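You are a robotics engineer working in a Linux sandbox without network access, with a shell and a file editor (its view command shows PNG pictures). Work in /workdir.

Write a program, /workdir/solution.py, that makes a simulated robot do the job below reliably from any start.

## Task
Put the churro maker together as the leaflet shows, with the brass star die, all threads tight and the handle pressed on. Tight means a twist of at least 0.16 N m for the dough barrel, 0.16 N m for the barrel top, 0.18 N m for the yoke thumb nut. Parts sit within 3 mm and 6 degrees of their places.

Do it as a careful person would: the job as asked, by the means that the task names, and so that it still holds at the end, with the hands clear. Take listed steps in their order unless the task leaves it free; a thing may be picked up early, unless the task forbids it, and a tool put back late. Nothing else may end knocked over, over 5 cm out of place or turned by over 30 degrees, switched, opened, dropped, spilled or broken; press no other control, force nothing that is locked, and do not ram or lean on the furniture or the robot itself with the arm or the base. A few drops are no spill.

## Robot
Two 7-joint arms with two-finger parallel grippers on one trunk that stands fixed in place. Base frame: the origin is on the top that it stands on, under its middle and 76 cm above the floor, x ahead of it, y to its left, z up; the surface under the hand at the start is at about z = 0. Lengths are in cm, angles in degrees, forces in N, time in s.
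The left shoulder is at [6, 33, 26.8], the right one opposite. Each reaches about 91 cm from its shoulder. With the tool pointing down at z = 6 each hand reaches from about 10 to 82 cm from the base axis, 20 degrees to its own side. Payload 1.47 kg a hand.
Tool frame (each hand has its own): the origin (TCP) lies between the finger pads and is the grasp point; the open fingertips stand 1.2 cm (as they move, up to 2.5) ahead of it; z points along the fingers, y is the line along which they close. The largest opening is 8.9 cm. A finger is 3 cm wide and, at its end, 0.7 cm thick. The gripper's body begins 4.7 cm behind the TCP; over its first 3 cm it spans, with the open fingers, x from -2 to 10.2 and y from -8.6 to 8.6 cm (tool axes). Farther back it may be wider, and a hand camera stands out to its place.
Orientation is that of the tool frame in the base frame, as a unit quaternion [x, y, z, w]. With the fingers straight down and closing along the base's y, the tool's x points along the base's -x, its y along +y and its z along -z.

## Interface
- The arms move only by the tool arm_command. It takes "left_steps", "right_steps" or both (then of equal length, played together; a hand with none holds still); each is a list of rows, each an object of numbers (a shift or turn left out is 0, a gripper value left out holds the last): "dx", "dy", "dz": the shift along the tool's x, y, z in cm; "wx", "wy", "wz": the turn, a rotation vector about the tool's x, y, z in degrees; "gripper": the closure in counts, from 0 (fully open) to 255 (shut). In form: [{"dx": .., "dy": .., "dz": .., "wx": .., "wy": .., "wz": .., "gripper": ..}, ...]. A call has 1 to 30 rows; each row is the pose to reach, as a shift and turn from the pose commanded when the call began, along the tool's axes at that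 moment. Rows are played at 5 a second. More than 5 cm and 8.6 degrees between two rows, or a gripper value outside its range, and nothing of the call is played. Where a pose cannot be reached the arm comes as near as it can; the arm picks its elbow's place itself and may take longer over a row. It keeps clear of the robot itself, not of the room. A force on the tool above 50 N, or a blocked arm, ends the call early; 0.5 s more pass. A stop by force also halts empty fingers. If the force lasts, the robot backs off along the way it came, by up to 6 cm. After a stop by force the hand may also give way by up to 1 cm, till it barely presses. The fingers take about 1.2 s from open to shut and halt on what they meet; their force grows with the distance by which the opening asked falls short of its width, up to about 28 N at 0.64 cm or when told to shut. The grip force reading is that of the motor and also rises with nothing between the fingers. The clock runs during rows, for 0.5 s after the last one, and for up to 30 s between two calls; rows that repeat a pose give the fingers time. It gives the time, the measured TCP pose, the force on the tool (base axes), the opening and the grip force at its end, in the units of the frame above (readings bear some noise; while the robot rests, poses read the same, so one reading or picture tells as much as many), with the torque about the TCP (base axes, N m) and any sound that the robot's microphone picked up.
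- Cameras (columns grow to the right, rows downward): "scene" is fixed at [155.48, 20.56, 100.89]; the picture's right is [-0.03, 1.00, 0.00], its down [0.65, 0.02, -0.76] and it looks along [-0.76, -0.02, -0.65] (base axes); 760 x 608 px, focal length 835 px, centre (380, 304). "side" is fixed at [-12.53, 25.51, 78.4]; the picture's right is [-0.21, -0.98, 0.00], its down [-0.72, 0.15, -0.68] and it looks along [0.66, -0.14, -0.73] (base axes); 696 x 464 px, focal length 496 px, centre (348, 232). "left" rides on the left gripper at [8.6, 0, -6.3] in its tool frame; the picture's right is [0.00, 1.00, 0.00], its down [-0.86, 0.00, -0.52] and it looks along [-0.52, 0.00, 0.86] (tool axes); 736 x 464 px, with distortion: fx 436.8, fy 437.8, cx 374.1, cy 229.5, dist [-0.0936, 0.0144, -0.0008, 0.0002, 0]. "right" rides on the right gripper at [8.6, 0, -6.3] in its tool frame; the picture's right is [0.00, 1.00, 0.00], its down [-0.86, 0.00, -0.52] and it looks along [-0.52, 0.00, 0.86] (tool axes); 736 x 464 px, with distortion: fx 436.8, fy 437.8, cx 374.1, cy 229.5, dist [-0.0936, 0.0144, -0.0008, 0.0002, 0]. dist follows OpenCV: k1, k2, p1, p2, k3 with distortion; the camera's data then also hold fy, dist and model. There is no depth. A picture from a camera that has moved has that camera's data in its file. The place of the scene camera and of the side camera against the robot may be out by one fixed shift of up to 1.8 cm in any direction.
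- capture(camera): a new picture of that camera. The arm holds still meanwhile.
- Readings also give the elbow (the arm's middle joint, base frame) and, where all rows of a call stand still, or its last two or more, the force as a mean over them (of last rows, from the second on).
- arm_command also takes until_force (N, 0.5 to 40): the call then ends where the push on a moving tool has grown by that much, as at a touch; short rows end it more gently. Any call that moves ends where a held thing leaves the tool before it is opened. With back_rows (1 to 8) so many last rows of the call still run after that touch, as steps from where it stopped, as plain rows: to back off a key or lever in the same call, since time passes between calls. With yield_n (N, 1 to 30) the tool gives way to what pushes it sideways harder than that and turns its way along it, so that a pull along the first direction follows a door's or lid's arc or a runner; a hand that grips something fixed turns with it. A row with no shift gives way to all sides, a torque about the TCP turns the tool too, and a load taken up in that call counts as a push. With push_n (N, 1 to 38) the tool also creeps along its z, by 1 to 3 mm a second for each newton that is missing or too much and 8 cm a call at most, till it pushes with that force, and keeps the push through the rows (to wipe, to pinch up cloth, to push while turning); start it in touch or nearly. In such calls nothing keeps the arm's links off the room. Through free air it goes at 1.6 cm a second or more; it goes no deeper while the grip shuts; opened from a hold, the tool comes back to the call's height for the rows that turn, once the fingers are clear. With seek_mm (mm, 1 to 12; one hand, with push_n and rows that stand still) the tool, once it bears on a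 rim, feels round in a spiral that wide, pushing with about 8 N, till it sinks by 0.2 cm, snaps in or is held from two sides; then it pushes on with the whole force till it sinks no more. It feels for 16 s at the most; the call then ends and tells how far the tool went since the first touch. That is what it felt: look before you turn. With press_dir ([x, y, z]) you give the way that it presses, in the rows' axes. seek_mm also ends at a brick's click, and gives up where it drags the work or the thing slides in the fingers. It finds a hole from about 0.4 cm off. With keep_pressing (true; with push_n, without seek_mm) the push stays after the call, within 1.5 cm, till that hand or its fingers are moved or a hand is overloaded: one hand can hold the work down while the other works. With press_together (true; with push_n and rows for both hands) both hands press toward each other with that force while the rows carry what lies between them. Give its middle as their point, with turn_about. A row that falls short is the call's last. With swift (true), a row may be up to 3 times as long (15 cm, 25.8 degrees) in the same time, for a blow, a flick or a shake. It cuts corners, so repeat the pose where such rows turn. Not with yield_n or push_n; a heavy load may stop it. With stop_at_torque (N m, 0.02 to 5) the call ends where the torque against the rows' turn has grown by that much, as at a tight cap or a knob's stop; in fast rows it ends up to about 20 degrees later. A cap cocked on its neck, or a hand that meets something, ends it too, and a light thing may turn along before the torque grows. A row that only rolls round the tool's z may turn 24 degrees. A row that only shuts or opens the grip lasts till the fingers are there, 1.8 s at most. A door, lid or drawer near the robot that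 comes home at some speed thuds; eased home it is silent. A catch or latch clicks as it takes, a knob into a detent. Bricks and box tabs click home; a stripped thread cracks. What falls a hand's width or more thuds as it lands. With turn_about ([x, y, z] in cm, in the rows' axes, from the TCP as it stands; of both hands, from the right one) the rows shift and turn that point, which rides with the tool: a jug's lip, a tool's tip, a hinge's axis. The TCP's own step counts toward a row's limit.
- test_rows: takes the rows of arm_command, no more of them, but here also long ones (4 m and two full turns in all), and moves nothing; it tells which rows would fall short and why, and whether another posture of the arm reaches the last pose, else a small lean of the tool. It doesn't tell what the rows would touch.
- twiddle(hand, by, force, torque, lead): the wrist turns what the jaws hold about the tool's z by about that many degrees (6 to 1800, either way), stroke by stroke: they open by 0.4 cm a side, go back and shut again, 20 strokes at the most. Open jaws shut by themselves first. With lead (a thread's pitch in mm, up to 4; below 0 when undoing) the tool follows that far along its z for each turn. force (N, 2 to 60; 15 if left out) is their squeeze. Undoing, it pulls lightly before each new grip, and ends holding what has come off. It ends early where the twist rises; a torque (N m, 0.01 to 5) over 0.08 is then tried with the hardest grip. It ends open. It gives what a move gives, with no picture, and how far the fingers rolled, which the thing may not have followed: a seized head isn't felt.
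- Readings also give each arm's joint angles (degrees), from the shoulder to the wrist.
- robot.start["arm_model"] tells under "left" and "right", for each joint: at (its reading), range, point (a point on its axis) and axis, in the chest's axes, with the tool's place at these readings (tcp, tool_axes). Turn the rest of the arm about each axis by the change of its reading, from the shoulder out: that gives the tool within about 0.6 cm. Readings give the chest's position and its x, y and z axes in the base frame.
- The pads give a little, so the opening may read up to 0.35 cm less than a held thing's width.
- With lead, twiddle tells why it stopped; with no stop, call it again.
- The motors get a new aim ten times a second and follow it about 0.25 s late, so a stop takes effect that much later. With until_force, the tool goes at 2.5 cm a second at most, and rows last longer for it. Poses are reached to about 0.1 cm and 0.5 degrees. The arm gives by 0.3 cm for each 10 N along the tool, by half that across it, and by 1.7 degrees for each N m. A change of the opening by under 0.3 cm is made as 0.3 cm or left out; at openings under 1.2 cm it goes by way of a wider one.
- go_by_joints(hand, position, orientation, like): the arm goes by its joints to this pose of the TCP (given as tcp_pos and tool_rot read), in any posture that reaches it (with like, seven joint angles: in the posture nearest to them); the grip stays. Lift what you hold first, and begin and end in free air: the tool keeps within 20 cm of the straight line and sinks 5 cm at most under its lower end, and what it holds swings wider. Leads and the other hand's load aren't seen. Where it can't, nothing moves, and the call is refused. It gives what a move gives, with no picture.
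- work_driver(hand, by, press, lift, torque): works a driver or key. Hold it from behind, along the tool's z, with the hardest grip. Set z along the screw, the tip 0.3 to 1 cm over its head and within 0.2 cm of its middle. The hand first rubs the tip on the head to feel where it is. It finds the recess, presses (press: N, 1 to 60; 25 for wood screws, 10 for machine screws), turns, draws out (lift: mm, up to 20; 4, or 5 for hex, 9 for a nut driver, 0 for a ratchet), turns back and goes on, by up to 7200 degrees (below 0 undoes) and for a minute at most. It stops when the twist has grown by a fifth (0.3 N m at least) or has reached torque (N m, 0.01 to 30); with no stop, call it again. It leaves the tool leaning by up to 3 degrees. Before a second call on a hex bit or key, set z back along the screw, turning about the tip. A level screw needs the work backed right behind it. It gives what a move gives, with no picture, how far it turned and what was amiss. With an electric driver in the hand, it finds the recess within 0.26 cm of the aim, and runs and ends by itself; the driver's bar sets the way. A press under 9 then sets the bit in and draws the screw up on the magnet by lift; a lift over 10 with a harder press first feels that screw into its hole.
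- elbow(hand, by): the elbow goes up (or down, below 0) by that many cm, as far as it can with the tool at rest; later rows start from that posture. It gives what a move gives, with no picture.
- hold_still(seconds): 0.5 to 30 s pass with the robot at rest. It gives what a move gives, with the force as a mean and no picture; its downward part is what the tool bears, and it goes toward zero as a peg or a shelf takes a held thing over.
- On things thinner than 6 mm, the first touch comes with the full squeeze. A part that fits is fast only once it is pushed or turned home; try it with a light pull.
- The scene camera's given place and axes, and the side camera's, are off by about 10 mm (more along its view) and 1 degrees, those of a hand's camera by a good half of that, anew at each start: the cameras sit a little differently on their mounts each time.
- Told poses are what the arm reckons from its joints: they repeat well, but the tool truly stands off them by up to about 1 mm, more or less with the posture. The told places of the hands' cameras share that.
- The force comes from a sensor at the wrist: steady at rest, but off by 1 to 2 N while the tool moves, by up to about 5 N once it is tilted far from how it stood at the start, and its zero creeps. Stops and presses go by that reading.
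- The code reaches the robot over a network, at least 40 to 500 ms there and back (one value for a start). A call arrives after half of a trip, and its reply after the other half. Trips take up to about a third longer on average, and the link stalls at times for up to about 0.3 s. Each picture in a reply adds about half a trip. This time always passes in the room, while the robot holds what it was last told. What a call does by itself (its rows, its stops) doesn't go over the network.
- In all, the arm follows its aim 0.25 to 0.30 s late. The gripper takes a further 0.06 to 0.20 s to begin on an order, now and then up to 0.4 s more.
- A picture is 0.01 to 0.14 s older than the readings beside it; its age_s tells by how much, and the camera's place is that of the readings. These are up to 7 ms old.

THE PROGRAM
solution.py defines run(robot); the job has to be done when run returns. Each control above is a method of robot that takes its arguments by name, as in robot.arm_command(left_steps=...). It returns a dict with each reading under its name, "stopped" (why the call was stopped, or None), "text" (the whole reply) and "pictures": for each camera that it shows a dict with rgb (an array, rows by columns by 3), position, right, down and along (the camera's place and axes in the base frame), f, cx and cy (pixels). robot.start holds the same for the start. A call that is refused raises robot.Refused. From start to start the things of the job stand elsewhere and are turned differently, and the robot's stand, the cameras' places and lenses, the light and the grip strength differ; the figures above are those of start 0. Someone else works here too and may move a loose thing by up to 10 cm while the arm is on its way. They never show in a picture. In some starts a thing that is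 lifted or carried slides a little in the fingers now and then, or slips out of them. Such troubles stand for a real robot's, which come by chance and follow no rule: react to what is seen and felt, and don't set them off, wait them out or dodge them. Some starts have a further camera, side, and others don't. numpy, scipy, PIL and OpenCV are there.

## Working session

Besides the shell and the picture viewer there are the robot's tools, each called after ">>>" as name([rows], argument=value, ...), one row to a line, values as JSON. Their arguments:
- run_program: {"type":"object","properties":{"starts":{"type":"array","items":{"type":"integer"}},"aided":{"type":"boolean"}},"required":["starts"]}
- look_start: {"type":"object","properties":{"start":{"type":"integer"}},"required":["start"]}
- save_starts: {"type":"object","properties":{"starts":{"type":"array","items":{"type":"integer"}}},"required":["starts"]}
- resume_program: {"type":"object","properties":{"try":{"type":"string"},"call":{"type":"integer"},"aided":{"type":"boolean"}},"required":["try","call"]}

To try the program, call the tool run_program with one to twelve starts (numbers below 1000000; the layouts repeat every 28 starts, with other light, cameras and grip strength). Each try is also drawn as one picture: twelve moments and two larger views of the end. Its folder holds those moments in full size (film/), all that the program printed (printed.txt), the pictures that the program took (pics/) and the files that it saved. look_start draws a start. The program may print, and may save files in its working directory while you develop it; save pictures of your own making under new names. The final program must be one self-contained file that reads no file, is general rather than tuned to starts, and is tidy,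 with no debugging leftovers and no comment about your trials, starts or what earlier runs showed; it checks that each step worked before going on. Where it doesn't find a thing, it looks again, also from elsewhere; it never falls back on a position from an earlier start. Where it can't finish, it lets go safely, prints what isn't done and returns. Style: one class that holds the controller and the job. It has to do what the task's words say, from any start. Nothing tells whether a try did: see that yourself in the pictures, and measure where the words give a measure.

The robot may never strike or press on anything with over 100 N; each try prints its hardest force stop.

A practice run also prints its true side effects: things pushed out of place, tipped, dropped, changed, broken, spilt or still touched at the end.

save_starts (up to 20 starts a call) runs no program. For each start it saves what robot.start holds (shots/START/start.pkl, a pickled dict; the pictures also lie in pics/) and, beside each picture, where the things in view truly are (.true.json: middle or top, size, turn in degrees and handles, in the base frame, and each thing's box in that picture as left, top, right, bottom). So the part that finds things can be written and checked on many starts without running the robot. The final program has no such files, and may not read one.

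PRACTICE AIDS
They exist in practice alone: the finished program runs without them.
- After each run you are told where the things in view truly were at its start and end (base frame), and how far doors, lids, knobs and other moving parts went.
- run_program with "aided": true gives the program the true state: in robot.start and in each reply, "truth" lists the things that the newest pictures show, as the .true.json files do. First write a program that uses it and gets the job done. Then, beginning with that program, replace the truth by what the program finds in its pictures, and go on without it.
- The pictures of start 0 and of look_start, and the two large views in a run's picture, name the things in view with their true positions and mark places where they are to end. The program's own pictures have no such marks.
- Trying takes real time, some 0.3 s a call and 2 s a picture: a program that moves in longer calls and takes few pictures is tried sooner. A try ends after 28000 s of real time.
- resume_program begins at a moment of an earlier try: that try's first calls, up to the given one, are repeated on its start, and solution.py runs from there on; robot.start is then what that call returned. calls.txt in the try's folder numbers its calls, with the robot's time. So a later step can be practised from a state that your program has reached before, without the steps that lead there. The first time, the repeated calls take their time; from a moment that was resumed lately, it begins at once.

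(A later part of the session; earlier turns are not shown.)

```bash
cd /workdir && cat src/h_carry.py | head -c 29000
```

```text
    # ------------------------------------------------------------ choosing a grasp

    def imagined(self, hand, flipped=False):
        """A copy of the controller to plan with, which works with this hand."""
        planner = copy(self)
        planner.hand, planner.arms = hand, {**self.arms, hand: copy(self.arms[hand])}
        planner.arm.flipped = flipped
        return planner

    def grasp_costs(self, thing, pose, rise):
        """What it costs to have each grasp on a part in this pose, and to lift it by rise."""
        name = thing.kind.name
        tools, usable = pose @ grasps_of(name)[0], np.isfinite(grasps_of(name)[1])
        lean, slant = 180 - tilt_of(tools), abs(90 - angle_between(tools[..., :3, 1], Z))
        costs = np.where(usable & (lean < 62) & (slant < 28), 0.7 * (lean / 45) ** 2 + lean / 150 + slant / 30, np.inf)
        obstacles = self.obstacles(thing)
        tried = np.isfinite(costs).any(2)
        outward = shift(0.7 * unit((pose[:3, 3] - self.arm.point[0]) * FLAT))    # the fine places stray so far
        middle, reach = outward @ tools[:, :, 0][tried], np.zeros(tried.shape)
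        for stop in (middle @ shift(1.2 * Z), middle @ shift(-7 * Z), shift((rise + 1) * Z) @ middle):
            joints, reached = solve(self.arm, stop)
            gaps = clearance(*body_balls(self.arm, joints, []), obstacles)
            reach[tried] += np.where(reached & (gaps > 0.5), self.strain(joints) / 4 + ramp(gaps, 3, 0) / 4, np.inf)
        joints, reached = solve(self.arm, shift(15 * Z) @ middle)
        reach[tried] += 2.5 * (reached & (self.gaps(joints) < 1))    # no room to come from above
        costs += reach[:, :, None]
        for grip, tool, cost in zip(BANDS[name], tools, costs):
            wide = gripper_balls(grip.width + SPARE)
            shutting = np.vstack([gripper_balls(grip.width + SPARE / 2), gripper_balls(grip.width)])
            body = wide[wide[:, 3] > 1] + [0, 0, 0, 0.5]
            balls = np.vstack([wide[wide[:, 3] <= 1], shutting[shutting[:, 2] > 1.5], body, body - [0, 0, 5, 0]])
            tried = np.isfinite(cost)
            gaps = tool_gaps(tool[tried], balls, obstacles)
            lever = norm(pose[:2, :3] @ (grip.pose[:3, 3] - thing.kind.solid.centre))
            cost[tried] += np.where(gaps < -0.06, np.inf, 0.8 * ramp(gaps, 0.35, -0.05) ** 2 + lever / 8)
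        return costs

    def free_spots(self, thing, count):
        """Clear, flat places for a part that suit the arms in use, the handiest first."""
        points = disc(self.stand.pose[:3, 3], 45, 1.5)
        foot = min(norm(thing.kind.solid.cloud[:, :2]).max() + 1, 5)
        outline = ConvexHull(np.vstack([apply(pose, solid.cloud if solid is BOARD_HULL else Z[None])[:, :2]
                                        for solid, pose in self.solids(thing)])).equations
        inland = -(points[:, :2] @ outline[:, :2].T + outline[:, 2]).max(1)    # the table's edge is no nearer
        usable = inland > foot
        for board in self.named("board"):
            beyond = (abs(apply(inverse(board.pose), points)[:, :2]) - BOARD.boxes[0, 3:5]).max(1)
            usable = np.where(beyond < -foot - 1, True, usable & (beyond > foot))
            points[beyond < 0, 2] = BOARD_TOP
        others = [pair for pair in self.solids(thing) if pair[0] is not BOARD_HULL]
        room = clearance(points[:, None] + [[0, 0, 1], [0, 0, 8]], foot, others)
        stretch = np.max([abs(norm((points - self.arms[hand].point[0]) * FLAT) - 50) for hand in self.mounts], 0)
        costs = np.where(usable & (room > 0.5), norm(points - thing.pose[:3, 3]) / 40 - room / 4
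                         + 2 * ramp(stretch, 10, 22) + 2 * ramp(inland, 22, 4) - 0.5 * points[:, 2], np.inf)
        spots = []
        while len(spots) < count and np.isfinite(costs).any():
            spots.append(points[costs.argmin()])
            costs[norm(points - spots[-1]) < 9] = np.inf
        return spots

    def free_poses(self, thing, turns, count=3):
        """Poses, on so many free spots, in which a part would lie clear of all else."""
        solid, others = thing.kind.solid, self.solids(thing)
        poses = [rest_pose(solid, rest, spot) for spot, rest in product(self.free_spots(thing, count), turns)]
        return [pose for pose in poses if clearance(apply(pose, solid.filling)[None] + Z, 0.8, others)[0] > 0]

    def goals_for(self, thing, step):
        """Where a part may be taken: to its seat, or to where it can be gripped anew."""
        yield Record(pose=self.seat(step, (step.rest + step.inside) / 2), cost=0.0, is_seat=True)
        for pose in self.free_poses(thing, rests(UPRIGHT if step.is_round else (0 * X, 180, 45))):
            yield Record(pose=pose, cost=1.0, is_seat=False)
        if tilt_of(thing.pose) > 55:
            tilt = 60 if step.name == "barrel top" else 90    # that one would tip back from its edge
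            poses = self.free_poses(thing, rests((tilt * Y, 360, 60)))
            rises = (0, 1.2, 2.4, 3.4) if tilt_of(thing.pose) > 135 else [0]    # the hand may touch down first
            for rise, pose in product(rises, poses):
                yield Record(pose=shift(rise * Z) @ pose, cost=3 + 2.5 * rise, is_seat=False)

    def plan(self, thing, step, aside=False):
        """The best hand, grasp and goal for a part; the cost is endless if there is none."""
        grasps, grasp_costs = grasps_of(step.name)
        folds = SPINS if step.is_round else 2    # how many spins look alike
        shape = grasp_costs.shape[:3] + (folds, -1)
        best = Record(cost=np.inf, hand=self.hand, flipped=False)
        for flipped, hand, (settled, settle) in product((False, True), HANDS, enumerate(settlings(thing, step))):
            handicap = 1.2 * (hand == "right") + 0.3 * thing.troubles[hand] + settled + 3 * flipped
            if handicap >= best.cost:
                continue
            planner, pose = self.imagined(hand), thing.pose @ settle
            taking = handicap + grasp_costs + self.imagined(hand, flipped).grasp_costs(thing, pose, LIFT)
            for miss in thing.misses:
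                apart = abs(pose @ grasps - miss).max((-1, -2))
                taking += 0.7 * (apart < 0.45) + 0.6 * (apart < 2.1)
            for goal in self.goals_for(thing, step):
                if taking.min() + goal.cost >= best.cost:
                    break
                putting = planner.grasp_costs(thing, goal.pose, step.hover - step.rest if goal.is_seat else LIFT)
                putting = (putting + goal.is_seat * unsteadiness(step.name)).reshape(shape)
                if goal.is_seat:
                    seating = grasp_costs.reshape(shape) + putting.min(3, keepdims=True)
                else:
                    goal.cost += min((seating + putting if tilt_of(goal.pose) > 45 else seating).min(), 10)
                costs = goal.cost + taking.reshape(shape) + putting.min(3, keepdims=True)
                if costs.min() < best.cost and not (goal.is_seat and (aside or settled)):
                    *index, fold, spin = np.unravel_index(costs.argmin(), costs.shape)
                    last_fold = putting[tuple(index)][:, spin].argmin()
                    best = Record(cost=costs.min(), hand=hand, flipped=flipped, grip=BANDS[step.name][index[0]],
                                  grasp=grasps.reshape(-1, 4, 4)[costs.argmin()], settle=settle, goal=goal,
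                                  spin=turn((last_fold - fold) * 360 / folds * Z))
        return best

    # ------------------------------------------------------------ taking and putting

    def seat(self, step, height):
        return self.stand.pose @ shift([step.x, 0, height])

    def feel_to(self, target, step=0.15, force=4):
        """Moves slowly toward a tool pose till the hand meets something; tells how far short it stays."""
        self.glide(target, step, until_force=force)
        return norm((target - self.tool)[:3, 3])

    def reach_for(self, thing, grasp, grip):
        """Brings the open fingers around a part, after a last look at it."""
        solid, back = thing.kind.solid, standoff(thing.kind.solid, grasp)
        self.travel(thing.pose @ grasp @ back)
        sureness, pose = best_fit(solid, [(thing.pose, [0.08, 0.08, 0.01, 0.02, 0.02, 1])], [self.look()],
                                  self.solids(thing))
        if sureness < 0.12:
            raise RuntimeError(f"the {thing.kind.name} isn't where it was")
        thing.pose = pose
        self.glide(pose @ grasp @ back @ shift(Z), 0.3, grip.width + SPARE)
        self.way_back = pose @ grasp @ back
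        if self.feel_to(pose @ grasp, 0.35) > 0.25:
            raise RuntimeError(f"the fingers met something on the way to the {thing.kind.name}")

    def shut_on(self, grip):
        """Shuts the fingers, and tells whether they hold something of the right width."""
        self.set_opening(grip.width - 1)
        return -0.5 < self.reading("opening") - grip.width < 0.3 + 0.3 * (not grip.is_round)

    def pick(self, thing, step, plan):
        grip = plan.grip
        deeper = shift(-0.15 * (grip.margin == 0) * Z)    # a pinch goes right down to what the part lies on
        thing.misses.append(thing.pose @ plan.settle @ plan.grasp)    # till it has worked
        self.reach_for(thing, deeper @ plan.settle @ plan.grasp, grip)
        if not self.shut_on(grip):
            raise RuntimeError(f"the fingers didn't get the {step.name}")
        thing.misses.pop()
        rise = max(step.hover - thing.pose[2, 3], LIFT) if norm((thing.pose - self.seat(step, 0))[:2, 3]) < 1 else LIFT
        taken = inverse(self.tool) @ thing.pose @ plan.settle
        self.held = Record(thing=thing, grip=grip, taken=taken, pose=taken,
                           opening=min(self.reading("opening"), grip.width))
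        self.way_back, thing.fast = None, False
        if self.glide(shift(rise * Z) @ self.tool, 0.5, until_force=15):
            self.release()
            raise RuntimeError(f"the {step.name} is caught on something")

    def check_held(self):
        """Looks at the part in the fingers, and gives that view."""
        view = self.look()
        if not self.refit_held(view):
            raise RuntimeError(f"the {self.held.thing.kind.name} has turned in the fingers")
        return view

    def refit_held(self, view):
        """Measures how the part sits in the fingers, where it may have slid; tells whether it is seen."""
        held, solid = self.held, self.held.thing.kind.solid
        local = copy(view)
        local.told, local.fingers = inverse(self.tool) @ view.told, [(view.fingers[0][0], np.eye(4))]
        down = -self.tool[2, :3]
        slides = np.arange(0.7, (held.grip.bottom - held.grip.top) * down @ held.taken[:3, 2], 0.35)
        guesses = [(held.pose, [0.1, 0.05, 0.02, 0.2, 0.5, 2])]
        guesses += [(shift(slide * down) @ turned(held.taken, swing * Y, 1.5 * Z), [0.5, 0.05, 0.5, 0.5, 10, 5])
                    for slide, swing in [*product((0, 0.35), (0, 8, -8, 17, -17)), *product(slides, [0])]]
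        _, pose = best_fit(solid, guesses, [local], favour=1.12)
        seen = agreement(solid, pose, local, blur=1.5)[1] > LIKELY    # by its edges alone: it may glare
        if seen:
            held.pose = pose
        return seen

    def release(self):
        held, self.held = self.held, None
        held.thing.pose = self.tool @ held.pose
        self.way_back = self.tool @ standoff(held.thing.kind.solid, inverse(held.pose))
        self.back_off(held.grip.width + SPARE)

    def back_off(self, opening):
        self.set_opening(opening)
        if self.way_back is not None:
            self.glide(self.way_back, 1.0)
        self.way_back = None

    def put_down(self, pose):
        """Sets the held part down in this pose."""
        self.travel(shift(LIFT * Z) @ pose @ inverse(self.held.pose))
        self.refit_held(self.look())
        target = pose @ inverse(self.held.pose)
        self.glide(shift((LIFT - 0.5) * Z) @ target)
        self.feel_to(shift(-2 * Z) @ target, force=3)
        self.release()

    def line_up(self, step, spin):
        """Holds the part over its seat and measures both; gives the seat's pose as seen from there."""
        hover = self.seat(step, step.hover) @ spin @ inverse(self.held.pose)
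        self.travel(hover)
        views = [self.check_held()]
        asides = np.array([apply(turn(a * Z), 6 * X) + Z for a in range(0, 360, 30)])
        tools = np.array([shift(aside) @ hover for aside in asides])
        mouth = disc(self.seat(step, 0)[:3, 3], 2.5, 0.8) + (step.rim - 0.2) * Z
        costs = 0.1 * self.ease_of(tools, 1.0)[1] - [sees(views[0], mouth - aside).mean() for aside in asides]
        if self.travel_to_any(tools, costs) is not None:
            views.append(self.look())
        if not self.refit_stand(views) and self.is_in_sight(self.stand, views):
            self.locate(self.stand)
        seat, mate = self.seat(step, 0), self.named(step.mate)[0]
        if mate is not self.stand:
            pose = mate.pose
            if self.is_in_sight(mate, views):
                pose = refine(mate.kind.solid, pose, views, [0.1, 0.1, 0.01, 0.02, 0.02, 0.5], (6, 4, 3, 2, 2),
                              self.solids(mate))
            seat[:2, 3] = apply(pose, mate.kind.solid.height * Z)[:2]
        return seat @ spin

    def insert(self, step, spin):
        """Lowers the held part onto its mate; where it only bears on the rim, it feels around."""
        for _ in range(2):
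            seat = self.line_up(step, spin)
            self.travel(shift(step.hover * Z) @ seat @ inverse(self.held.pose))
            self.check_held()
            aim = seat @ inverse(self.held.pose)
            height, lowest = step.hover - 0.2, step.rest - 0.8
            for probe in apply(turn(heading(aim[:, 1]) * Z), PROBES):
                self.glide(shift(probe + height * Z) @ aim)
                for _ in range(3):
                    short = self.feel_to(shift(probe + lowest * Z) @ aim)
                    sunk, height = height - lowest - short, lowest + short
                    if height < step.inside:
                        return True
                    if sunk < 0.5 or height > step.rim:
                        break
                height += 0.25
                self.glide(shift(probe + height * Z) @ aim)
            self.glide(shift((step.hover - height) * Z) @ self.tool, 0.5, until_force=15)
        return False

    def carry(self, thing, step, aside=False):
        """Takes a part to its seat, or to where it can be gripped better."""
        plan = self.plan(thing, step, aside)
        if plan.hand != self.hand:
            self.use_hand(plan.hand, plan.flipped)
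            self.locate(thing)
            plan = self.plan(thing, step, aside)
        if np.isinf(plan.cost):
            if aside or not self.make_room(thing, step):
                thing.lost = True
                raise RuntimeError(f"the {step.name} can't be gripped where it seems to lie")
            return
        self.use_hand(plan.hand, plan.flipped)
        self.pick(thing, step, plan)
        self.flip(False)
        if not plan.goal.is_seat:
            return self.put_down(plan.goal.pose @ plan.spin)
        thing.offers += 1
        self.sounds.clear()
        if not self.insert(step, plan.spin):
            raise RuntimeError(f"the {step.name} didn't go onto the {step.mate}")
        self.release()

    def make_room(self, thing, step):
        """Takes away a loose part that keeps the fingers from this one; tells whether there was one."""
        steps = {each.name: each for each in STEPS}
        loose = [other for other in self.things
                 if other.kind.name in steps and not (other is thing or other.fitted or other.lost)]
        for other in sorted(loose, key=lambda each: norm((each.pose - thing.pose)[:3, 3]))[:3]:
            planner = copy(self)
            planner.things = [each for each in self.things if each is not other]
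            if np.isfinite(planner.plan(thing, step).cost):
                self.locate(other)
                self.carry(other, steps[other.kind.name], aside=True)
                return True
        return False

    def lay_aside(self):
        """Puts the held part down on a free spot, as upright as the arm can, or else where it was taken."""
        thing, grasp = self.held.thing, inverse(self.held.pose)
        as_held = self.tool @ self.held.pose
        as_held[:3, 3] = 0
        for rest in (np.eye(4), as_held):
            poses = np.array(self.free_poses(thing, [turn(a * Z) @ rest for a in range(0, 360, 20)], 5))
            if len(poses):
                joints, costs = self.ease_of(shift(Z) @ poses @ grasp, 0.6)
                if np.isfinite(costs).any():
                    return self.put_down(poses[np.argmin(costs + self.effort(joints))])
        return self.put_down(thing.pose)

    def recover(self):
        """Leaves the hand empty and clear of the things."""
        with suppress(*self.mishaps):
            if self.held:
                self.lay_aside()
        with suppress(*self.mishaps):
            if self.held:
                self.feel_to(shift(-self.tool[2, 3] * Z) @ self.tool, 0.25)
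                self.release()
        self.back_off(min(self.reading("opening") + 1 + SPARE, FULL_OPENING))

    # ------------------------------------------------------------ making fast

    def widest_stroke(self, thing, grasp, grip):
        """The spin of a grasp from which the hand can turn a part farthest, and how far that is."""
        joints, reached = solve(self.arm, np.array([thing.pose @ turn(a * Z) @ grasp for a in (0, 90)]))
        if not reached.any():
            return np.eye(4), 0
        sweep = np.tile(joints[reached][0], (15, 1))
        sweep[:, 6] = np.linspace(-157.5, 157.5, 15) * self.arm.side
        balls = body_balls(self.arm, sweep, [gripper_balls(grip.width + SPARE)])
        clear = clearance(*balls, self.obstacles(thing)) > 0.3
        tools = forward(self.arm, sweep)[0]
        swung, _ = solve(self.arm, tools, sweep[:, 0] + ROLL_SWING * (sweep[:, 6] - sweep[0, 6]))
        most = np.cumprod(self.shoulder_gaps(swung) > 0.7).sum()
        lengths = [np.cumprod(clear[first:first + most]).sum() - 1 for first in range(len(clear))]
        return turn(heading((inverse(thing.pose) @ tools[np.argmax(lengths)])[:, 0]) * Z), max(lengths) // 2 * 45

    def twist(self, angle, pace, pitch=0.0, **options):
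        """Rolls the hand about its axis, pace degrees to the row, following a thread of this pitch."""
        angles = np.linspace(0, angle, int(np.ceil(abs(angle) / pace)) + 1)[1:]
        return self.play([make_row([0, 0, pitch * a / 360, 0, 0, a]) for a in angles], **options)

    def is_tight(self, step, idle):
        """Turns on in small steps till the steady twist is well above what the step asks for."""
        for _ in range(10):
            self.twist(2, 1)
            if self.reading("torque")[2] - idle > step.tight + 0.07:
                return True
        return False

    def screw(self, thing, step):
        """Screws a part down stroke by stroke, slowly at the last, till it is tight."""
        grip = BANDS[step.name][0]
        height = (inverse(self.stand.pose) @ thing.pose)[2, 3]
        tips = max(grip.bottom + 0.4, grip.top - 2) - (height - step.seat)
        grasp = shift((tips + tip_ahead(grip.width)) * Z) @ POINT_DOWN
        thing.pose = levelled(thing.pose)
        spin, stroke = self.widest_stroke(thing, grasp, grip)
        if stroke < 90:
            self.use_hand(self.other_hand)
            raise RuntimeError(f"one hand has no room to turn the {step.name}")
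        self.reach_for(thing, spin @ grasp, grip)
        start, idle = self.tool, self.reading("torque")[2]
        first = self.reading("joint angles")[6]
        thread = THREAD_LENGTH if height > step.rest - 0.12 else height - step.seat - 0.1
        easy = thread / step.pitch * 360 - 135
        for done in range(0, int(THREAD_LENGTH / step.pitch * 360) + 540, stroke):
            if not self.shut_on(grip):
                raise RuntimeError(f"the fingers didn't get the {step.name}")
            angle = 0
            while angle < stroke - 3 and not thing.fast:
                pace = 22.5 if easy - done - angle > 20 else 4.5
                way = min(stroke - angle, 30 * pace, easy - done - angle if pace > 5 else stroke)
                if self.twist(way, pace, step.pitch, stop_at_torque=0.12):
                    easy = 0
                    if abs(self.reading("joint angles")[6] - first) > stroke - 20:
                        break
                    thing.fast = self.is_tight(step, idle)
                angle = max(abs(self.reading("joint angles")[6] - first), angle + 5)
            self.set_opening(grip.width + SPARE)
            if thing.fast:
                thing.pose[2, 3], self.way_back[:3, :3] = step.seat, self.tool[:3, :3]
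                return self.back_off(grip.width + SPARE)
            self.twist(-abs(self.reading("joint angles")[6] - first), 23)
            if norm((self.tool - start)[:3, 3]) > 0.25:
                self.glide(start)
        self.back_off(grip.width + SPARE)
        self.locate(thing)
        if (inverse(self.stand.pose) @ thing.pose)[2, 3] > step.rest - 0.15:
            self.carry(thing, step)

    def centre_on(self, thing, step):
        """Pinches the die's rim from two sides, which nudges the equally wide gasket around its boss."""
        die, grip = self.named(step.mate)[0], BANDS[step.mate][0]
        grasp = shift((grip.top - 0.35 + tip_ahead(grip.width)) * Z) @ POINT_DOWN
        across = heading((inverse(die.pose) @ self.stand.pose)[:, 0])
        for side in (-40, 40):
            grasps = np.array([turn((across + side + half) * Z) @ grasp for half in (0, 180)])
            joints, costs = self.ease_of(shift(5 * Z) @ die.pose @ grasps, 0.5)
            self.reach_for(die, grasps[np.argmin(costs + self.effort(joints))], grip)
            self.shut_on(grip)
            self.back_off(grip.width + SPARE)
        thing.fast = True

    def press_on(self, thing, _):
        """Presses on the handle with the shut fingertips; it is home once it has been heard to snap."""
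        middle = shift(apply(thing.pose, (HANDLE.height + tip_ahead(0)) * Z))
        tools = np.array([middle @ turn((heading(thing.pose[:, 0]) + a) * Z) @ POINT_DOWN for a in (0, 180)])
        target = tools[self.ease_of(shift(2 * Z) @ tools, 0.5)[1].argmin()]
        self.set_opening(0)
        self.travel(shift(2 * Z) @ target)
        self.way_back = self.tool
        self.glide(shift(-1.8 * Z) @ target, 0.1, until_force=PRESS)
        thing.fast = any("snap" in sound or "click" in sound for sound in self.sounds)
        self.back_off(0)

    # ------------------------------------------------------------ the job

    def sits(self, thing, step, height, slack=1.0):
        """Whether a part is over its seat, upright and no higher than this."""
        error = inverse(self.seat(step, height)) @ thing.pose
        aligned = step.is_round or abs(wrap(heading(error[:, 0]), 180)) < 4
        return aligned and -1 < error[2, 3] < 0.2 and max(norm(error[:2, 3]) / 0.25, tilt_of(error) / 4.5) < slack

    def advance(self, step, thing):
        """Looks at a part and does what comes next for it."""
        fasten = self.screw if step.pitch else {"gasket": self.centre_on, "handle": self.press_on}.get(step.name)
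        is_gasket = step.name == "gasket"
        if self.is_on_stand(thing):
            self.flip(False)
        elif not thing.lost:
            plan = self.plan(thing, step)
            self.use_hand(plan.hand, plan.flipped)
        self.locate(thing)
        if (thing.fast or not fasten) and self.sits(thing, step, step.seat + 0.05):
            thing.pose, thing.fitted = shift((step.seat - thing.pose[2, 3]) * Z) @ levelled(thing.pose), True
        elif thing.fast and not is_gasket:
            raise LookupError(f"the {step.name} is fast, but not in its place")
        elif fasten and not thing.fast and self.sits(thing, step, step.rest + 0.15, 1 + is_gasket):
            fasten(thing, step)
        elif thing.offers and not self.is_on_stand(thing) and self.last_done and not self.last_done[0].pitch:
            thing.offers = 0
            self.do_step(*self.last_done)    # the failed offer may have upset the part below
        else:
            self.carry(thing, step, aside=thing.offers > 1 and self.is_on_stand(thing))

    def do_step(self, step, thing):
        """Works on a part, looking afresh after each action, till it is seen in its place and fast."""
        thing.fitted = False
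        for _ in range(ATTEMPTS):
            try:
                self.advance(step, thing)
            except self.mishaps as trouble:
                print(f"Trying again: {trouble}.")
                thing.troubles[self.hand] += 1
                self.recover()
            if thing.fitted:
                self.last_done, thing.offers = (step, thing), 0
                return
        raise LookupError(f"the {step.name} didn't get into its place")

    def run(self):
        steps = list(STEPS)
        try:
            self.survey()
            while steps:
                step, seat = steps[0], self.seat(steps[0], 0)
                parts = [each for each in self.named(step.name) if not each.fitted]
                self.do_step(step, min(parts, key=lambda part: (part.lost, norm((part.pose - seat)[:3, 3]))))
                print(f"The {steps.pop(0).name} is in place.")
        except Exception as trouble:    # whatever ends the job, the hand lets go safely
            print(f"Giving up: {trouble}. Not fitted: {', '.join(step.name for step in steps)}.")
            self.recover()
        with suppress(*self.mishaps):
            self.park()


def run(robot):
    ChurroAssembler(robot).run()
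```

```bash
cd /workdir && python3 - <<'E'
import cv2,numpy as np
d='runs/037_start465/pics/'
ims=[]
for n in (166,223,262,271,278,281,283,285,304):
    im=cv2.imread(d+f'{n}_left.png'); im=cv2.resize(im,(490,309)); cv2.putText(im,str(n),(5,20),0,0.7,(0,255,0),2); ims.append(im)
cv2.imwrite('/tmp/m465.png',np.vstack([np.hstack(ims[i:i+3]) for i in (0,3,6)]))
a=[cv2.imread(f'runs/037_start465/film/{n}.png') for n in ('08_339s','09_471s')]
print(a[0].shape)
cv2.imwrite('/tmp/f465.png',np.hstack(a))
E
```

```text
(400, 640, 3)
```

View /tmp/m465.png

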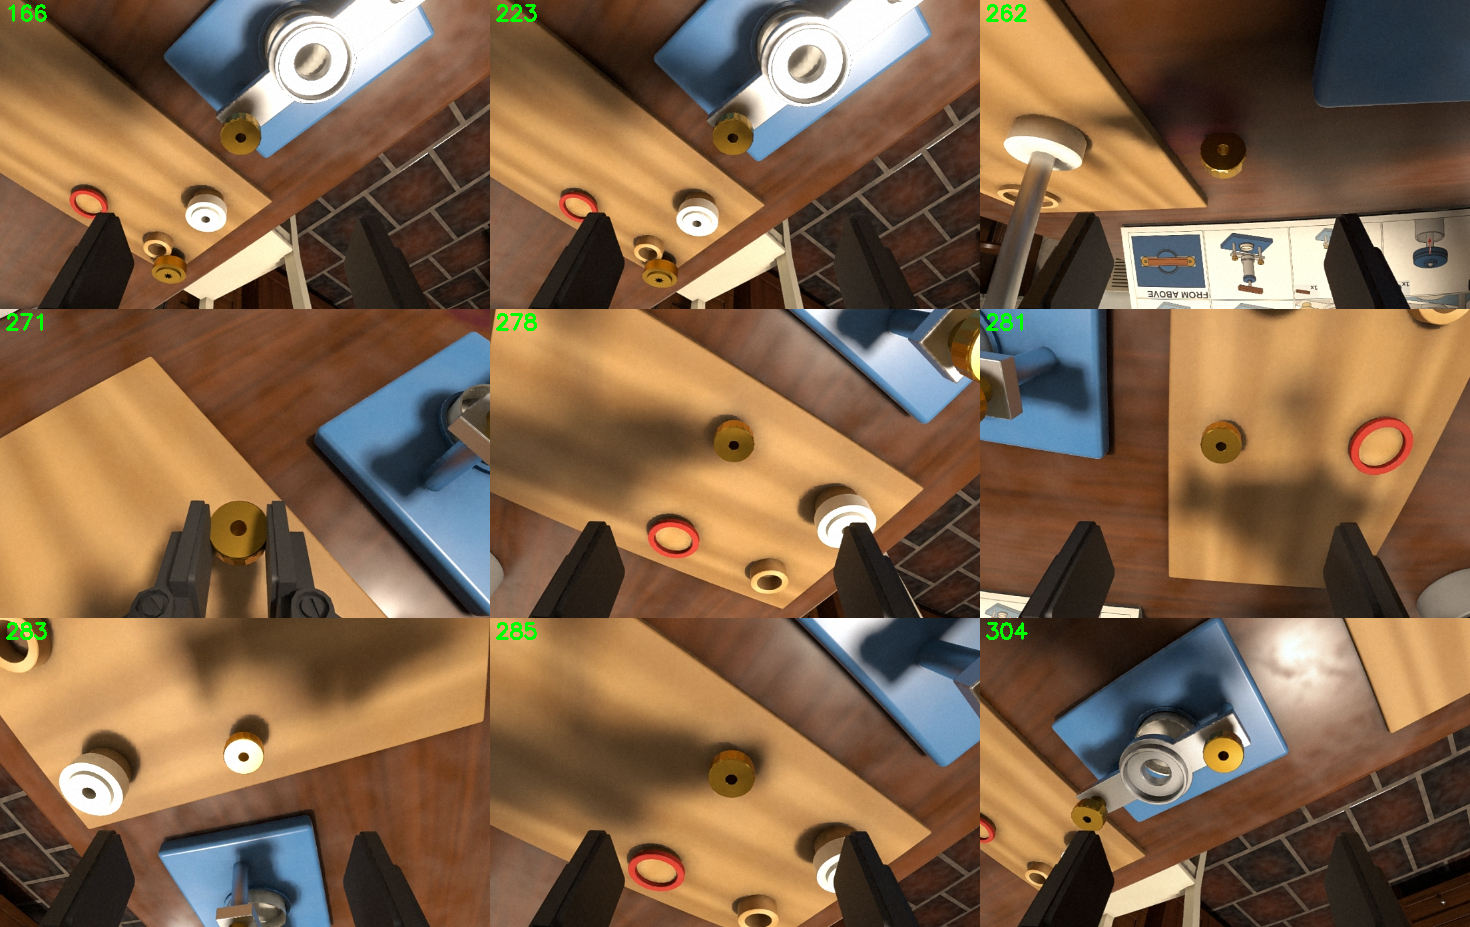

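```bash
cd /workdir && python3 - <<'E'
import glob,os
caps=[l.split() for l in open('runs/037_start465/calls.txt') if 'capture' in l]
pics=sorted(f for f in glob.glob('runs/037_start465/pics/*.png') if not os.path.basename(f).startswith('000'))
print(len(caps),len(pics))
for c,p in zip(caps,pics):
    n=int(os.path.basename(p)[:3])
    if 215<n<290: print(c,os.path.basename(p))
E
sed -n 225,255p runs/037_start465/calls.txt; cat dev/mkres.py; cat dev/rec.py | head -60
```

```text
103 103
['186', '332.3', 's', 'capture'] 218_left.png
['188', '335.7', 's', 'capture'] 220_left.png
['190', '339.2', 's', 'capture'] 223_left.png
['194', '356.2', 's', 'capture'] 227_left.png
['196', '359.6', 's', 'capture'] 230_left.png
['198', '362.9', 's', 'capture'] 232_left.png
['200', '378.9', 's', 'capture'] 235_left.png
['208', '394.9', 's', 'capture'] 243_left.png
['215', '414.5', 's', 'capture'] 251_left.png
['218', '418.8', 's', 'capture'] 254_left.png
['221', '423.2', 's', 'capture'] 258_left.png
['225', '437.9', 's', 'capture'] 262_left.png
['233', '454.2', 's', 'capture'] 271_left.png
['240', '467.8', 's', 'capture'] 278_left.png
['242', '471.2', 's', 'capture'] 281_left.png
['244', '474.6', 's', 'capture'] 283_left.png
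['246', '482.0', 's', 'capture'] 285_left.png
225 437.9 s capture
226 439.4 s arm_command
227 442.7 s arm_command
228 444.7 s arm_command
229 446.6 s arm_command
230 448.0 s go_by_joints
231 453.0 s go_by_joints
232 454.1 s go_by_joints
233 454.2 s capture
234 455.5 s arm_command
235 459.2 s arm_command
236 460.4 s arm_command
237 462.3 s arm_command
238 465.2 s arm_command
239 467.7 s go_by_joints
240 467.8 s capture
241 471.1 s go_by_joints
242 471.2 s capture
243 474.4 s go_by_joints
244 474.6 s capture
245 481.9 s go_by_joints
246 482.0 s capture
247 483.6 s arm_command
248 486.9 s arm_command
249 488.4 s arm_command
250 490.3 s arm_command
251 491.6 s go_by_joints
252 494.2 s go_by_joints
253 494.3 s capture
254 496.5 s go_by_joints
255 496.6 s capture
# mkres.py RUN CALL -> dev/res.py : restores the traced state at that call
from u import *
import base64,zlib
run,n=sys.argv[1],int(sys.argv[2]); S=None; off=int(sys.argv[3]) if len(sys.argv)>3 else 0
for f in sorted(glob.glob(f'runs/{run}/rec*.pkl')):
    for name,k,o in pickle.load(open(f,'rb')):
        if name=='start': st={a:o[a] for a in('arm_model','chest position') if a in o}
        if name=='state' and k['n']<=n: S=k
print(S['what'],S['n'],[t['kind'] for t in S['things'] if t['fitted']],S['held'])
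open('dev/res.py','w').write(f'''
import base64 as _b,zlib as _z
_ST,_S0=_pk.loads(_z.decompress(_b.b64decode({base64.b64encode(zlib.compress(pickle.dumps((S,st))))!r})))
_init=ChurroAssembler.__init__
def _i(c,robot):
    for k,v in _S0.items(): robot.start.setdefault(k,v)
    robot.log[0][2].update(_S0); robot.n={n}; robot.log[0][1]['n0']={n}; _init(c,robot)
def _sv(c):
    c.hand,c.mounts,c.unseen_height=_ST['hand'],_ST['mounts'],0.
    c.fixtures+=[(HOLDERS[i][0],p) for i,p in _ST['fixtures']]
    for t in _ST['things']: vars(c.add_thing(t['kind'],t['pose'])).update({{k:v for k,v in t.items() if k!='kind'}})
    c.stand=c.things[0]
ChurroAssembler.__init__=_i; ChurroAssembler.survey=_sv
del STEPS[:sum(t['fitted'] for t in _ST['things'])]
''')


# ======================= DEV HARNESS (not part of the program)
import pickle as _pk, sys as _sys, time as _time, traceback as _tb
class Recorder:
    def __init__(s,robot):
        s.robot=robot; s.start=robot.start; s.Refused=robot.Refused; s.log=[('start',{},s.pack(robot.start))]; s.truth={}; s.upd(robot.start); s.t0=_time.time(); s.clock=0; s.part=0; s.size=0; s.n=0
    def upd(s,o):
        T={}
        for t in o.get('truth') or []: T.setdefault(t['name'],[]).append(t)
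        s.truth.update(T)
    def pack(s,o):
        o=dict(o); o['pictures']={k:dict(p,rgb=cv2.imencode('.png',np.ascontiguousarray(p['rgb']))[1]) for k,p in (o.get('pictures') or {}).items()}; return o
    def __getattr__(s,name):
        def call(**k):
            s.n+=1
            try: o=getattr(s.robot,name)(**k)
            except s.Refused as e: s.log.append((name,k,str(e))); print(f'  #{s.n} REFUSED',name,e); raise
            s.log.append((name,k,s.pack(o))); s.upd(o); s.clock=o.get('clock',s.clock)
            if name=='capture':
                s.size+=1; print(f'  #{s.n} capture',k['camera'])
                if s.size>=35: s.save()
            else:
                h=k.get('hand') or ('left' if 'left_steps' in k else 'right'); heard=[l for l in o['text'].split('\n') if 'heard' in l or 'short' in l]
                print(f"  #{s.n} {name[:3]} {h[0]} t{s.clock:.0f} p{o[h+'_tcp_pos']} q{[round(a) for a in o[h+'_joint angles']]} F{o[h+'_contact_force']} Tz{o[h+'_torque'][2]} w{o[h+'_opening']}/{o[h+'_finger_force']}".replace(', ',','),(o['stopped'] or '')[:32],*heard)
            return o
        return call
    def save(s):
        _pk.dump(s.log,open(f'rec{s.part:02d}.pkl','wb')); s.log=[]; s.part+=1; s.size=0
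def recorded(fn):
    def run(robot):
        np.set_printoptions(precision=2,suppress=True,linewidth=190)
        out=_sys.stdout; _sys.stdout=open('log.txt','w',buffering=1); r=Recorder(robot)
        try: fn(r)
        except Exception: _tb.print_exc(file=_sys.stdout)
        finally:
            r.save(); print('END sim',round(r.clock),'real',round(_time.time()-r.t0),'cpu',round(_time.process_time()),'calls',r.n); _sys.stdout.close(); _sys.stdout=out
            print(''.join([l[:130] for l in open('log.txt') if l[0] not in ' @X' and 'in place' not in l][-2:]))
    return run
```

```bash
cd /workdir && cat src/d_vision.py src/e_find.py
```

```text
# ---------------------------------------------------------------- seeing

DIRECTIONS = 8
FINE = np.float32(256)    # a view's image is kept in this many steps to the grey level
SURE, LIKELY = 0.48, 0.33    # scores of a fit


def make_view(picture, mount=None, fingers=()):
    """A picture ready for use; mount is the shared correction to a hand camera's told place."""
    told = np.eye(4)
    told[:3] = np.c_[picture["right"], picture["down"], picture["along"], picture["position"]]
    image = cv2.GaussianBlur(np.asarray(picture["rgb"], np.float32), (0, 0), 0.7)
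    dist = picture.get("dist")
    return Record(image=(image * FINE).astype(np.uint16), colours=colour_maps(image), maps={},
                  size=np.array(image.shape[1::-1]), told=told, fingers=list(fingers),
                  mount=np.eye(4) if mount is None else mount,
                  focal=np.array([picture["f"], picture.get("fy") or picture["f"]]),
                  middle=np.array([picture["cx"], picture["cy"]]), dist=np.zeros(5) if dist is None else dist)


def eye_of(view):
    return view.told @ view.mount


def project(view, points):
    """Pixels of points in the base frame; those far outside the picture land far outside, too."""
    eye = eye_of(view)
    local = (points - eye[:3, 3]) @ eye[:3, :3]
    x, y = np.clip(local[..., :2] / np.maximum(local[..., 2:], 1e-3), -1.4, 1.4).T
    k1, k2, p1, p2, k3 = view.dist
    r2 = x * x + y * y
    gain = 1 + r2 * (k1 + r2 * (k2 + r2 * k3)) + 2 * (p1 * y + p2 * x)
    return np.array([x * gain + p2 * r2, y * gain + p1 * r2]).T * view.focal + view.middle


def in_picture(view, pixels, border=4):
    return ((pixels > border) & (pixels < view.size - 1 - border)).all(-1)


def hidden(eye, points, screens):
    """Which points lie behind any of the (solid, pose) pairs."""
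    behind = np.zeros(len(points), bool)
    rays, lengths = unit(points - eye), norm(points - eye)
    for solid, pose in screens:
        offset = apply(pose, solid.centre) - eye
        near = ~behind & ((rays @ offset) ** 2 > offset @ offset - solid.radius ** 2)
        if near.any():
            reach, _ = cast(solid, (eye - pose[:3, 3]) @ pose[:3, :3], rays[near] @ pose[:3, :3], 0.02)
            behind[near] = reach < lengths[near]
    return behind


def sees(view, points, screens=()):
    shown = in_picture(view, project(view, points))
    shown[shown] = ~hidden(eye_of(view)[:3, 3], points[shown], view.fingers + list(screens))
    return shown


def colour_maps(image):
    """For each of the models' colours, how well each pixel matches it (0 to 255)."""
    hue, sat, value = cv2.split(cv2.cvtColor(cv2.blur(image, (3, 3)) / 255, cv2.COLOR_RGB2HSV))
    hue = wrap(hue)
    return np.array([(255 * match).astype(np.uint8) for match in (
        ramp(abs(hue + 150), 45, 25) * ramp(sat, 0.05, 0.2) * ramp(value, 0.05, 0.15),
        ramp(abs(hue), 15, 9) * ramp(sat, 0.4, 0.6) * ramp(value, 0.2, 0.35),
        ramp(hue + 45 * sat, 62, 70) * ramp(hue, 100, 70) * ramp(sat, 0.2, 0.35),
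        ramp(sat, 0.42, 0.28) * ramp(value, 0.35, 0.6),
        ramp(sat, 0.52, 0.25) * ramp(value, 0.1, 0.3),
        ramp(abs(hue - 23), 8, 4) * ramp(sat + 0.45 * value, 0.8, 0.93),
        ramp(abs(hue - 35), 11, 7) * ramp(sat, 0.25, 0.4) * ramp(value, 0.3, 0.5),
        ramp(value, 0.5, 0.2))])


def search_maps(view, level):
    """Edge strength by direction, then the colour maps, all shrunk by the factor level."""
    if "edges" not in view.maps:
        gx, gy = (cv2.Sobel(view.image, cv2.CV_32F, *order, scale=1 / 8 / float(FINE)) for order in ((1, 0), (0, 1)))
        xx, yy, xy = (cv2.blur(np.einsum("ijk,ijk->ij", a, b), (3, 3)) for a, b in ((gx, gx), (gy, gy), (gx, gy)))
        size = np.hypot(xx - yy, 2 * xy) + 1e-6
        strength = np.sqrt(size)
        strength = np.maximum(strength - 0.8 * cv2.blur(strength, (7, 7)), 0) / (view.image.max(2) / FINE + 40)
        strength = 255 * strength / (strength + 0.015)
        view.maps["edges"] = [
            (strength * np.maximum(((xx - yy) * np.cos(a) + 2 * xy * np.sin(a)) / size, 0) ** 2).astype(np.uint8)
            for a in np.arange(DIRECTIONS, dtype=np.float32) * 2 * np.pi / DIRECTIONS]
    if level not in view.maps:
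        spread = np.ones((level | 1, level | 1), np.uint8)
        layers = [cv2.dilate(m, spread) for m in view.maps["edges"]] + list(view.colours)
        view.maps[level] = np.array([cv2.blur(m, spread.shape)[::level, ::level] for m in layers])
    return view.maps[level]


def trace(solid, pose, view, screens=(), most=400):
    """The solid's edges as the view shows them: points, pixels and the directions across them."""
    eye = eye_of(view)[:3, 3]
    local = (eye - pose[:3, 3]) @ pose[:3, :3]
    x, radius, z = solid.walls.T
    bearing = np.arctan2(local[1], local[0] - x)
    half = np.arccos(np.minimum(radius / (np.hypot(local[0] - x, local[1]) + 1e-9), 1))
    edges = np.vstack([solid.edges] + [
        np.array([x + radius * np.cos(a), radius * np.sin(a), z, 0 * z, 0 * z, 1 + 0 * z]).T[half > 0]
        for a in (bearing - half, bearing + half)])
    edges = edges[~hidden(local, edges[:, :3], [(solid, np.eye(4))])]
    edges = edges[::len(edges) // most + 1]
    points, along = apply(pose, edges[:, :3]), edges[:, 3:] @ pose[:3, :3].T
    pixels = project(view, points)
    shown = in_picture(view, pixels) & ~hidden(eye, points, view.fingers + list(screens))
    points, along, pixels = points[shown], along[shown], pixels[shown]
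    tangent = unit(project(view, points + 0.01 * along) - pixels)
    across = np.cross(unit(points - eye), along)
    return Record(points=points, pixels=pixels, normal=tangent[:, ::-1] * [-1, 1], across=unit(across),
                  weight=norm(across), share=shown.sum() / max(len(shown), 1))


def flanks(solid, pose, view, edges, by):
    """Pixels to both sides of the edges, the model's colour there, and whether they lie on it."""
    eye = eye_of(view)[:3, 3]
    sides = np.array([-by, by])[:, None, None]
    rays = unit(unit(edges.points - eye) + sides / view.focal[0] * edges.across).reshape(-1, 3)
    reach, colour = cast(solid, (eye - pose[:3, 3]) @ pose[:3, :3], rays @ pose[:3, :3])
    on, colour = np.isfinite(reach).reshape(2, -1), colour.reshape(2, -1)
    return edges.pixels + sides * edges.normal, np.where(on, colour, colour[::-1]), on


def nearest_edges(view, edges, reach):
    """How many pixels across each model edge the picture has one, and how clear that is."""
    steps = np.arange(-reach - 1, reach + 1.01, 0.5)
    line = edges.pixels[:, None] + steps[:, None] * edges.normal[:, None]
    aside = 1.5 * edges.normal[:, None, ::-1] * [1, -1]
    strips = [cv2.remap(view.image, (line + k * aside).astype(np.float32), None, cv2.INTER_LINEAR,
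                        borderMode=cv2.BORDER_REPLICATE) / FINE for k in (-1, 0, 1)]
    mean = sum(strips) / 3
    rise = norm(mean[:, 2:] - mean[:, :-2])
    before, peak, after = rise[:, :-2], rise[:, 1:-1], rise[:, 2:]
    askew = norm(strips[2] - strips[0])[:, 2:-2] / 3
    contrast = np.maximum(peak - 1.5 * askew, 0) / (mean[:, 2:-2].max(2) + 40)
    clear = (peak > before) * (peak >= after) * contrast ** 2 / (contrast ** 2 + 0.03 ** 2)
    liking = clear * contrast ** 0.25 * np.exp(-(steps[2:-2] / reach) ** 2)
    best = np.arange(len(line)), liking.argmax(1)
    bend = np.minimum(before[best] - 2 * peak[best] + after[best], -1e-6)
    return steps[2:-2][best[1]] + np.clip((before[best] - after[best]) / bend / 4, -0.5, 0.5), clear[best]


def edge_equations(solid, pose, view, reach, screens=()):
    """Weighted equations that draw the model's edges onto the picture's.

    The columns are: shift and turn of the solid about its centre (base axes), shift and turn of the
    camera (its own axes), and the miss.
    """
    edges = trace(solid, pose, view, screens, 150 if reach > 2 else 400)
    if len(edges.points) < 8:
        return np.zeros((0, 13))
    miss, clear = nearest_edges(view, edges, reach)
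    gain = ((project(view, edges.points + 0.01 * edges.across) - edges.pixels) * edges.normal).sum(1) / 0.01
    rate, eye = edges.across * gain[:, None], eye_of(view)
    weight = np.sqrt(edges.weight * clear / (1 + (miss / max(0.6, reach / 3)) ** 2)) / max(1.5, reach)
    return weight[:, None] * np.c_[
        rate, np.radians(np.cross(edges.points - apply(pose, solid.centre), rate)),
        -rate @ eye[:3, :3], -np.radians(np.cross(edges.points - eye[:3, 3], rate)) @ eye[:3, :3], miss]


def refine(solid, pose, views, slack, reaches=(8, 5, 3, 2, 2), screens=(), mount=None):
    """Fits a pose to the views' edges, and with it a camera's mount if one is given.

    slack tells how far the pose may stray: three shifts and three turns.
    """
    prior = pose
    hold = np.diag(1 / np.r_[slack, np.full(6, 1e-4 if mount is None else 0.5)])
    for reach in reaches:
        centre = apply(pose, solid.centre)
        strayed = np.r_[centre - apply(prior, solid.centre), turn_of(pose @ inverse(prior)),
                        np.zeros(6) if mount is None else np.r_[mount[:3, 3], turn_of(mount)]]
        rows = [np.c_[hold, -hold @ strayed]]
        for view in views:
            rows.append(edge_equations(solid, pose, view, reach, screens))
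            rows[-1][:, 6:12] *= view.mount is mount
        rows = np.vstack(rows)
        change = np.linalg.solve(rows[:, :12].T @ rows[:, :12], rows[:, :12].T @ rows[:, 12])
        pose = shift(centre + change[:3]) @ turn(change[3:6]) @ shift(-centre) @ pose
        if mount is not None:
            mount[:] = mount @ shift(change[6:9]) @ turn(change[9:])
    return pose


def agreement(solid, pose, view, screens=(), blur=1.0):
    """How much of the solid the view shows, and how well its edges and its colours agree there."""
    edges = trace(solid, pose, view, screens, 200)
    if len(edges.points) < 8:
        return 0.0, 0.0, 0.0
    miss, clear = nearest_edges(view, edges, 2 * blur)
    pixels, colour, on = flanks(solid, pose, view, edges, 2.5)
    column, row = np.rint(pixels).astype(int).transpose(2, 0, 1)
    match = view.colours[colour, row, column] / 255
    rim = on[0] != on[1]
    shape = np.average(clear * np.exp(-0.5 * (miss / blur) ** 2), weights=edges.weight * (1 + 2 * rim) + 1e-9)
    tint = (match * on).sum() / max(on.sum(), 1) - 0.5 * (match * ~on * rim).sum() / max(rim.sum(), 1)
    return edges.share ** 2, shape, tint


def score(solid, pose, views, screens=(), blur=1.0, doubt=0.5):
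    """How sure it is, from 0 to 1, that the views show the solid in this pose."""
    share, shape, tint = np.array([agreement(solid, pose, view, screens, blur) for view in views]).reshape(-1, 3).T
    evidence = share.sum() + doubt
    return share @ shape / evidence * (0.3 + 0.7 * ramp(share @ tint / evidence, 0, 0.25))


def merit(solid, pose, views, screens=(), blur=1.0, doubt=0.5):
    """Ranks poses of one solid: of two that agree alike, the one that explains more edges is better."""
    extent = sum(trace(solid, pose, view, screens, 9999).weight.sum() for view in views)
    return score(solid, pose, views, screens, blur, doubt) * extent ** 0.3


def scan(solid, pose, view, reach):
    """Slides the solid level by up to reach cm: the best match, and the pose that gives it."""
    centre = apply(pose, solid.centre)
    pixel, *beside = project(view, centre + np.array([0 * X, X, Y]))
    slope = (np.array(beside) - pixel).T
    scale = np.linalg.norm(slope, 2)
    level = int(np.clip(round(scale * max(0.12, solid.radius / 25)), 1, 8))
    edges = trace(solid, pose, view, most=90)
    if edges.share < 0.3:
        return 0.0, pose
    pixels, colour, on = flanks(solid, pose, view, edges, 1.5 + level)
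    rim = on[0] != on[1]
    direction = np.rint(heading(edges.normal) * DIRECTIONS / 180).astype(int) % DIRECTIONS
    shape = edges.weight * (1 + 2 * rim)
    tint = on / max(on.sum(), 1) - 0.7 * ~on * rim / max(rim.sum(), 1)
    weights = np.r_[0.7 * shape / shape.sum(), 0.3 * tint.ravel()].astype(np.float32)
    layers = np.r_[direction, DIRECTIONS + colour.ravel()][weights != 0]
    cells = np.rint(np.vstack([edges.pixels, *pixels]) / level).astype(int)[weights != 0]
    span = int(reach * scale / level) + 1
    maps = search_maps(view, level)
    low, high = cells.min(0) - span, cells.max(0) + span + 1
    before, after = np.maximum(-low, 0), np.maximum(high - maps.shape[:0:-1], 0)
    patch = np.pad(maps[:, low[1] + before[1]:high[1], low[0] + before[0]:high[0]],
                   [(0, 0), (before[1], after[1]), (before[0], after[0])], constant_values=40)
    column, row = (cells - cells.min(0)).T
    windows = sliding_window_view(patch, (2 * span + 1,) * 2, axis=(1, 2))[layers, row, column]
    match = np.einsum("i,ijk->jk", weights[weights != 0], windows) / 255
    offset = (np.array(np.unravel_index(match.argmax(), match.shape))[::-1] - span) * level
    return match.max(), shift(np.r_[np.linalg.lstsq(slope, offset)[0], 0]) @ pose


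def likely_places(kind, views, middle, span):
    """Where, within span of middle, the views best show a patch of the kind's colour and size."""
    step = kind.size / 4
    ticks = np.arange(-span - 2 * kind.size, span + 2 * kind.size, step)
    grid = np.stack(np.meshgrid(middle[0] + ticks, middle[1] + ticks, kind.floors[0]), -1)[:, :, 0]
    grid[..., 2] += np.mean([apply(rest_pose(kind.solid, rest, 0 * Z), kind.spot)[2] for rest in kind.usual])
    total, seen = np.zeros(grid.shape[:2], np.float32), np.full(grid.shape[:2], 1.0, np.float32)
    for view in views:
        shown = sees(view, grid.reshape(-1, 3)).reshape(seen.shape)
        total += shown * cv2.remap(view.colours[kind.colour], project(view, grid).astype(np.float32), None,
                                   cv2.INTER_LINEAR)
        seen += shown
    patch = cv2.GaussianBlur(total / seen, (0, 0), 2.6) - 0.9 * cv2.GaussianBlur(total / seen, (0, 0), 6)
    peaks = (patch == cv2.dilate(patch, np.ones((7, 7)))) & (patch > 3) & (norm((grid - middle)[..., :2]) < span)
    return grid[peaks][np.argsort(-patch[peaks])]


def rest_pose(solid, rest, ground):
    """The pose, turned by rest, in which the solid lies on the point ground with its centre above it."""
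    centre = apply(rest, solid.centre)
    return shift(ground - [centre[0], centre[1], apply(rest, solid.cloud)[:, 2].min()]) @ rest


def best_views(views, point, radius, count, screens=()):
    """The views that show the surroundings of a point whole, large and from above."""
    around = point + radius * np.array([0 * X, X, -X, Y, -Y])
    worth = []
    for view in views:
        sight = eye_of(view)[:3, 3] - point
        shown = sees(view, around).mean() ** 2 * sees(view, around[:1] + Z, screens)[0]
        worth.append(shown * (1 + unit(sight)[2]) * view.focal[0] / norm(sight))
    return [views[i] for i in np.argsort(worth)[::-1][:count] if worth[i] > 0.3 * max(worth)]


def fit_at(kind, views, place, turns, blur):
    """The pose, from among the turns, that best explains the views around a place."""
    solid, guesses, fits = kind.solid, [], []
    for view, rest in product(views[:2 if len(turns) < 45 else 1], turns):
        pose = rest_pose(solid, rest, kind.floors[0] * Z)
        pose = shift((place - apply(pose, kind.spot)) * FLAT) @ pose
        guesses.append(scan(solid, pose, view, 2 + 0.8 * kind.size) + (view,))
    for view in views:
        view.maps.clear()    # they take much memory
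    guesses.sort(key=lambda guess: -guess[0])
    tilts = [tuple(guess[1][2, :3].round(2)) for guess in guesses]
    for i, (_, pose, view) in enumerate(guesses):
        if i < 3 or tilts[i] not in tilts[:i]:
            pose = refine(solid, pose, [view], kind.slack, (5, 3))
            sight = eye_of(view)[:3, 3] - apply(pose, solid.centre)
            lowest = apply(pose, solid.cloud)[:, 2].min()
            pose = max((shift(sight / sight[2] * (floor - lowest)) @ pose for floor in kind.floors),
                       key=lambda slid: score(solid, slid, views, blur=2.5))
            fits.append(refine(solid, pose, views, kind.slack, (8, 5, 3)))
    return max(fits, key=lambda fit: merit(solid, fit, views, blur=1.5 * blur))


def overlaps(solid, pose, others):
    return clearance(apply(pose, solid.filling)[None], 0.0, others)[0] < -0.6


def fallen(solid, pose, others):
    """The pose in which a solid that sinks straight down first meets something."""
    poses = np.array([shift(-depth * Z) @ pose for depth in np.arange(0, 50, 0.15)])
    return poses[np.argmax(clearance(apply(poses, solid.filling), 0.0, others) < -0.02)]


def search(kind, views, middle, span, screens=(), turns=None, tries=20, wanted=1, blur=1.0):
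    """Poses in which the views may show a thing of this kind, with their scores, the best first."""
    solid, found = kind.solid, []
    for place in likely_places(kind, views, middle, span):
        taken = [(solid, pose) for sureness, pose in found if sureness > SURE]
        if len(taken) >= wanted or not tries:
            break
        chosen = best_views(views, place, solid.radius, 4, screens)
        if not chosen or clearance(place[None, None], 0.0, taken)[0] < 0.3 * kind.size:
            continue
        tries -= 1
        pose = fit_at(kind, chosen, place, turns or kind.usual, blur)
        centre = apply(pose, solid.centre)
        chosen = best_views(views, centre, solid.radius, 6)
        pose = refine(solid, pose, chosen, kind.slack, (5, 3, 2, 2), screens)
        sureness = score(solid, pose, chosen, screens, blur) * (0.5 if overlaps(solid, pose, screens) else 1)
        apart = [norm(apply(other, solid.centre) - centre) > kind.size for _, other in found]
        if all(far or sureness > fit[0] for far, fit in zip(apart, found)):
            found = [fit for far, fit in zip(apart, found) if far] + [(sureness, pose)]
    return sorted(found, key=lambda fit: -fit[0])


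def best_fit(solid, guesses, views, screens=(), favour=1.05):
    """The score and pose of the best fit from (pose, slack) guesses; the first one is favoured."""
    guesses = guesses + [(guesses[0][0] @ nudge, guesses[0][1]) for nudge in solid.nudges]
    poses = [refine(solid, pose, views, slack, (10, 6, 4, 3, 2, 2), screens) for pose, slack in guesses]
    best = max(poses, key=lambda pose: merit(solid, pose, views, screens, 1.5, 0.05) * favour ** (pose is poses[0]))
    return score(solid, best, views, screens, 1.5, 0.05), best


def fit_mount(mount, views, poses, screens):
    """Sets a camera's mount so that the stand's poses, each from one view alone, become one."""
    points = STAND.cloud[::20]
    poses = [pose @ turn(180 * (pose[:, 0] @ poses[0][:, 0] < 0) * Z) for pose in poses]
    seen = np.array([project(view, apply(pose, points)) for view, pose in zip(views, poses)])

    def placed(values):
        mount[:] = shift(values[:3]) @ turn(values[3:6])
        return shift([*values[6:8], 0]) @ turn(values[8] * Z)

    def misses(values):
        places = apply(placed(values), points)
        return np.r_[2 * values[:6], np.ravel([project(view, places) for view in views] - seen)]

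    first = np.r_[np.zeros(6), poses[0][:2, 3], heading(poses[0][:, 0])]
    pose = placed(least_squares(misses, first, loss="soft_l1").x)
    return refine(STAND, pose, views, LEVEL, screens=screens, mount=mount)
```

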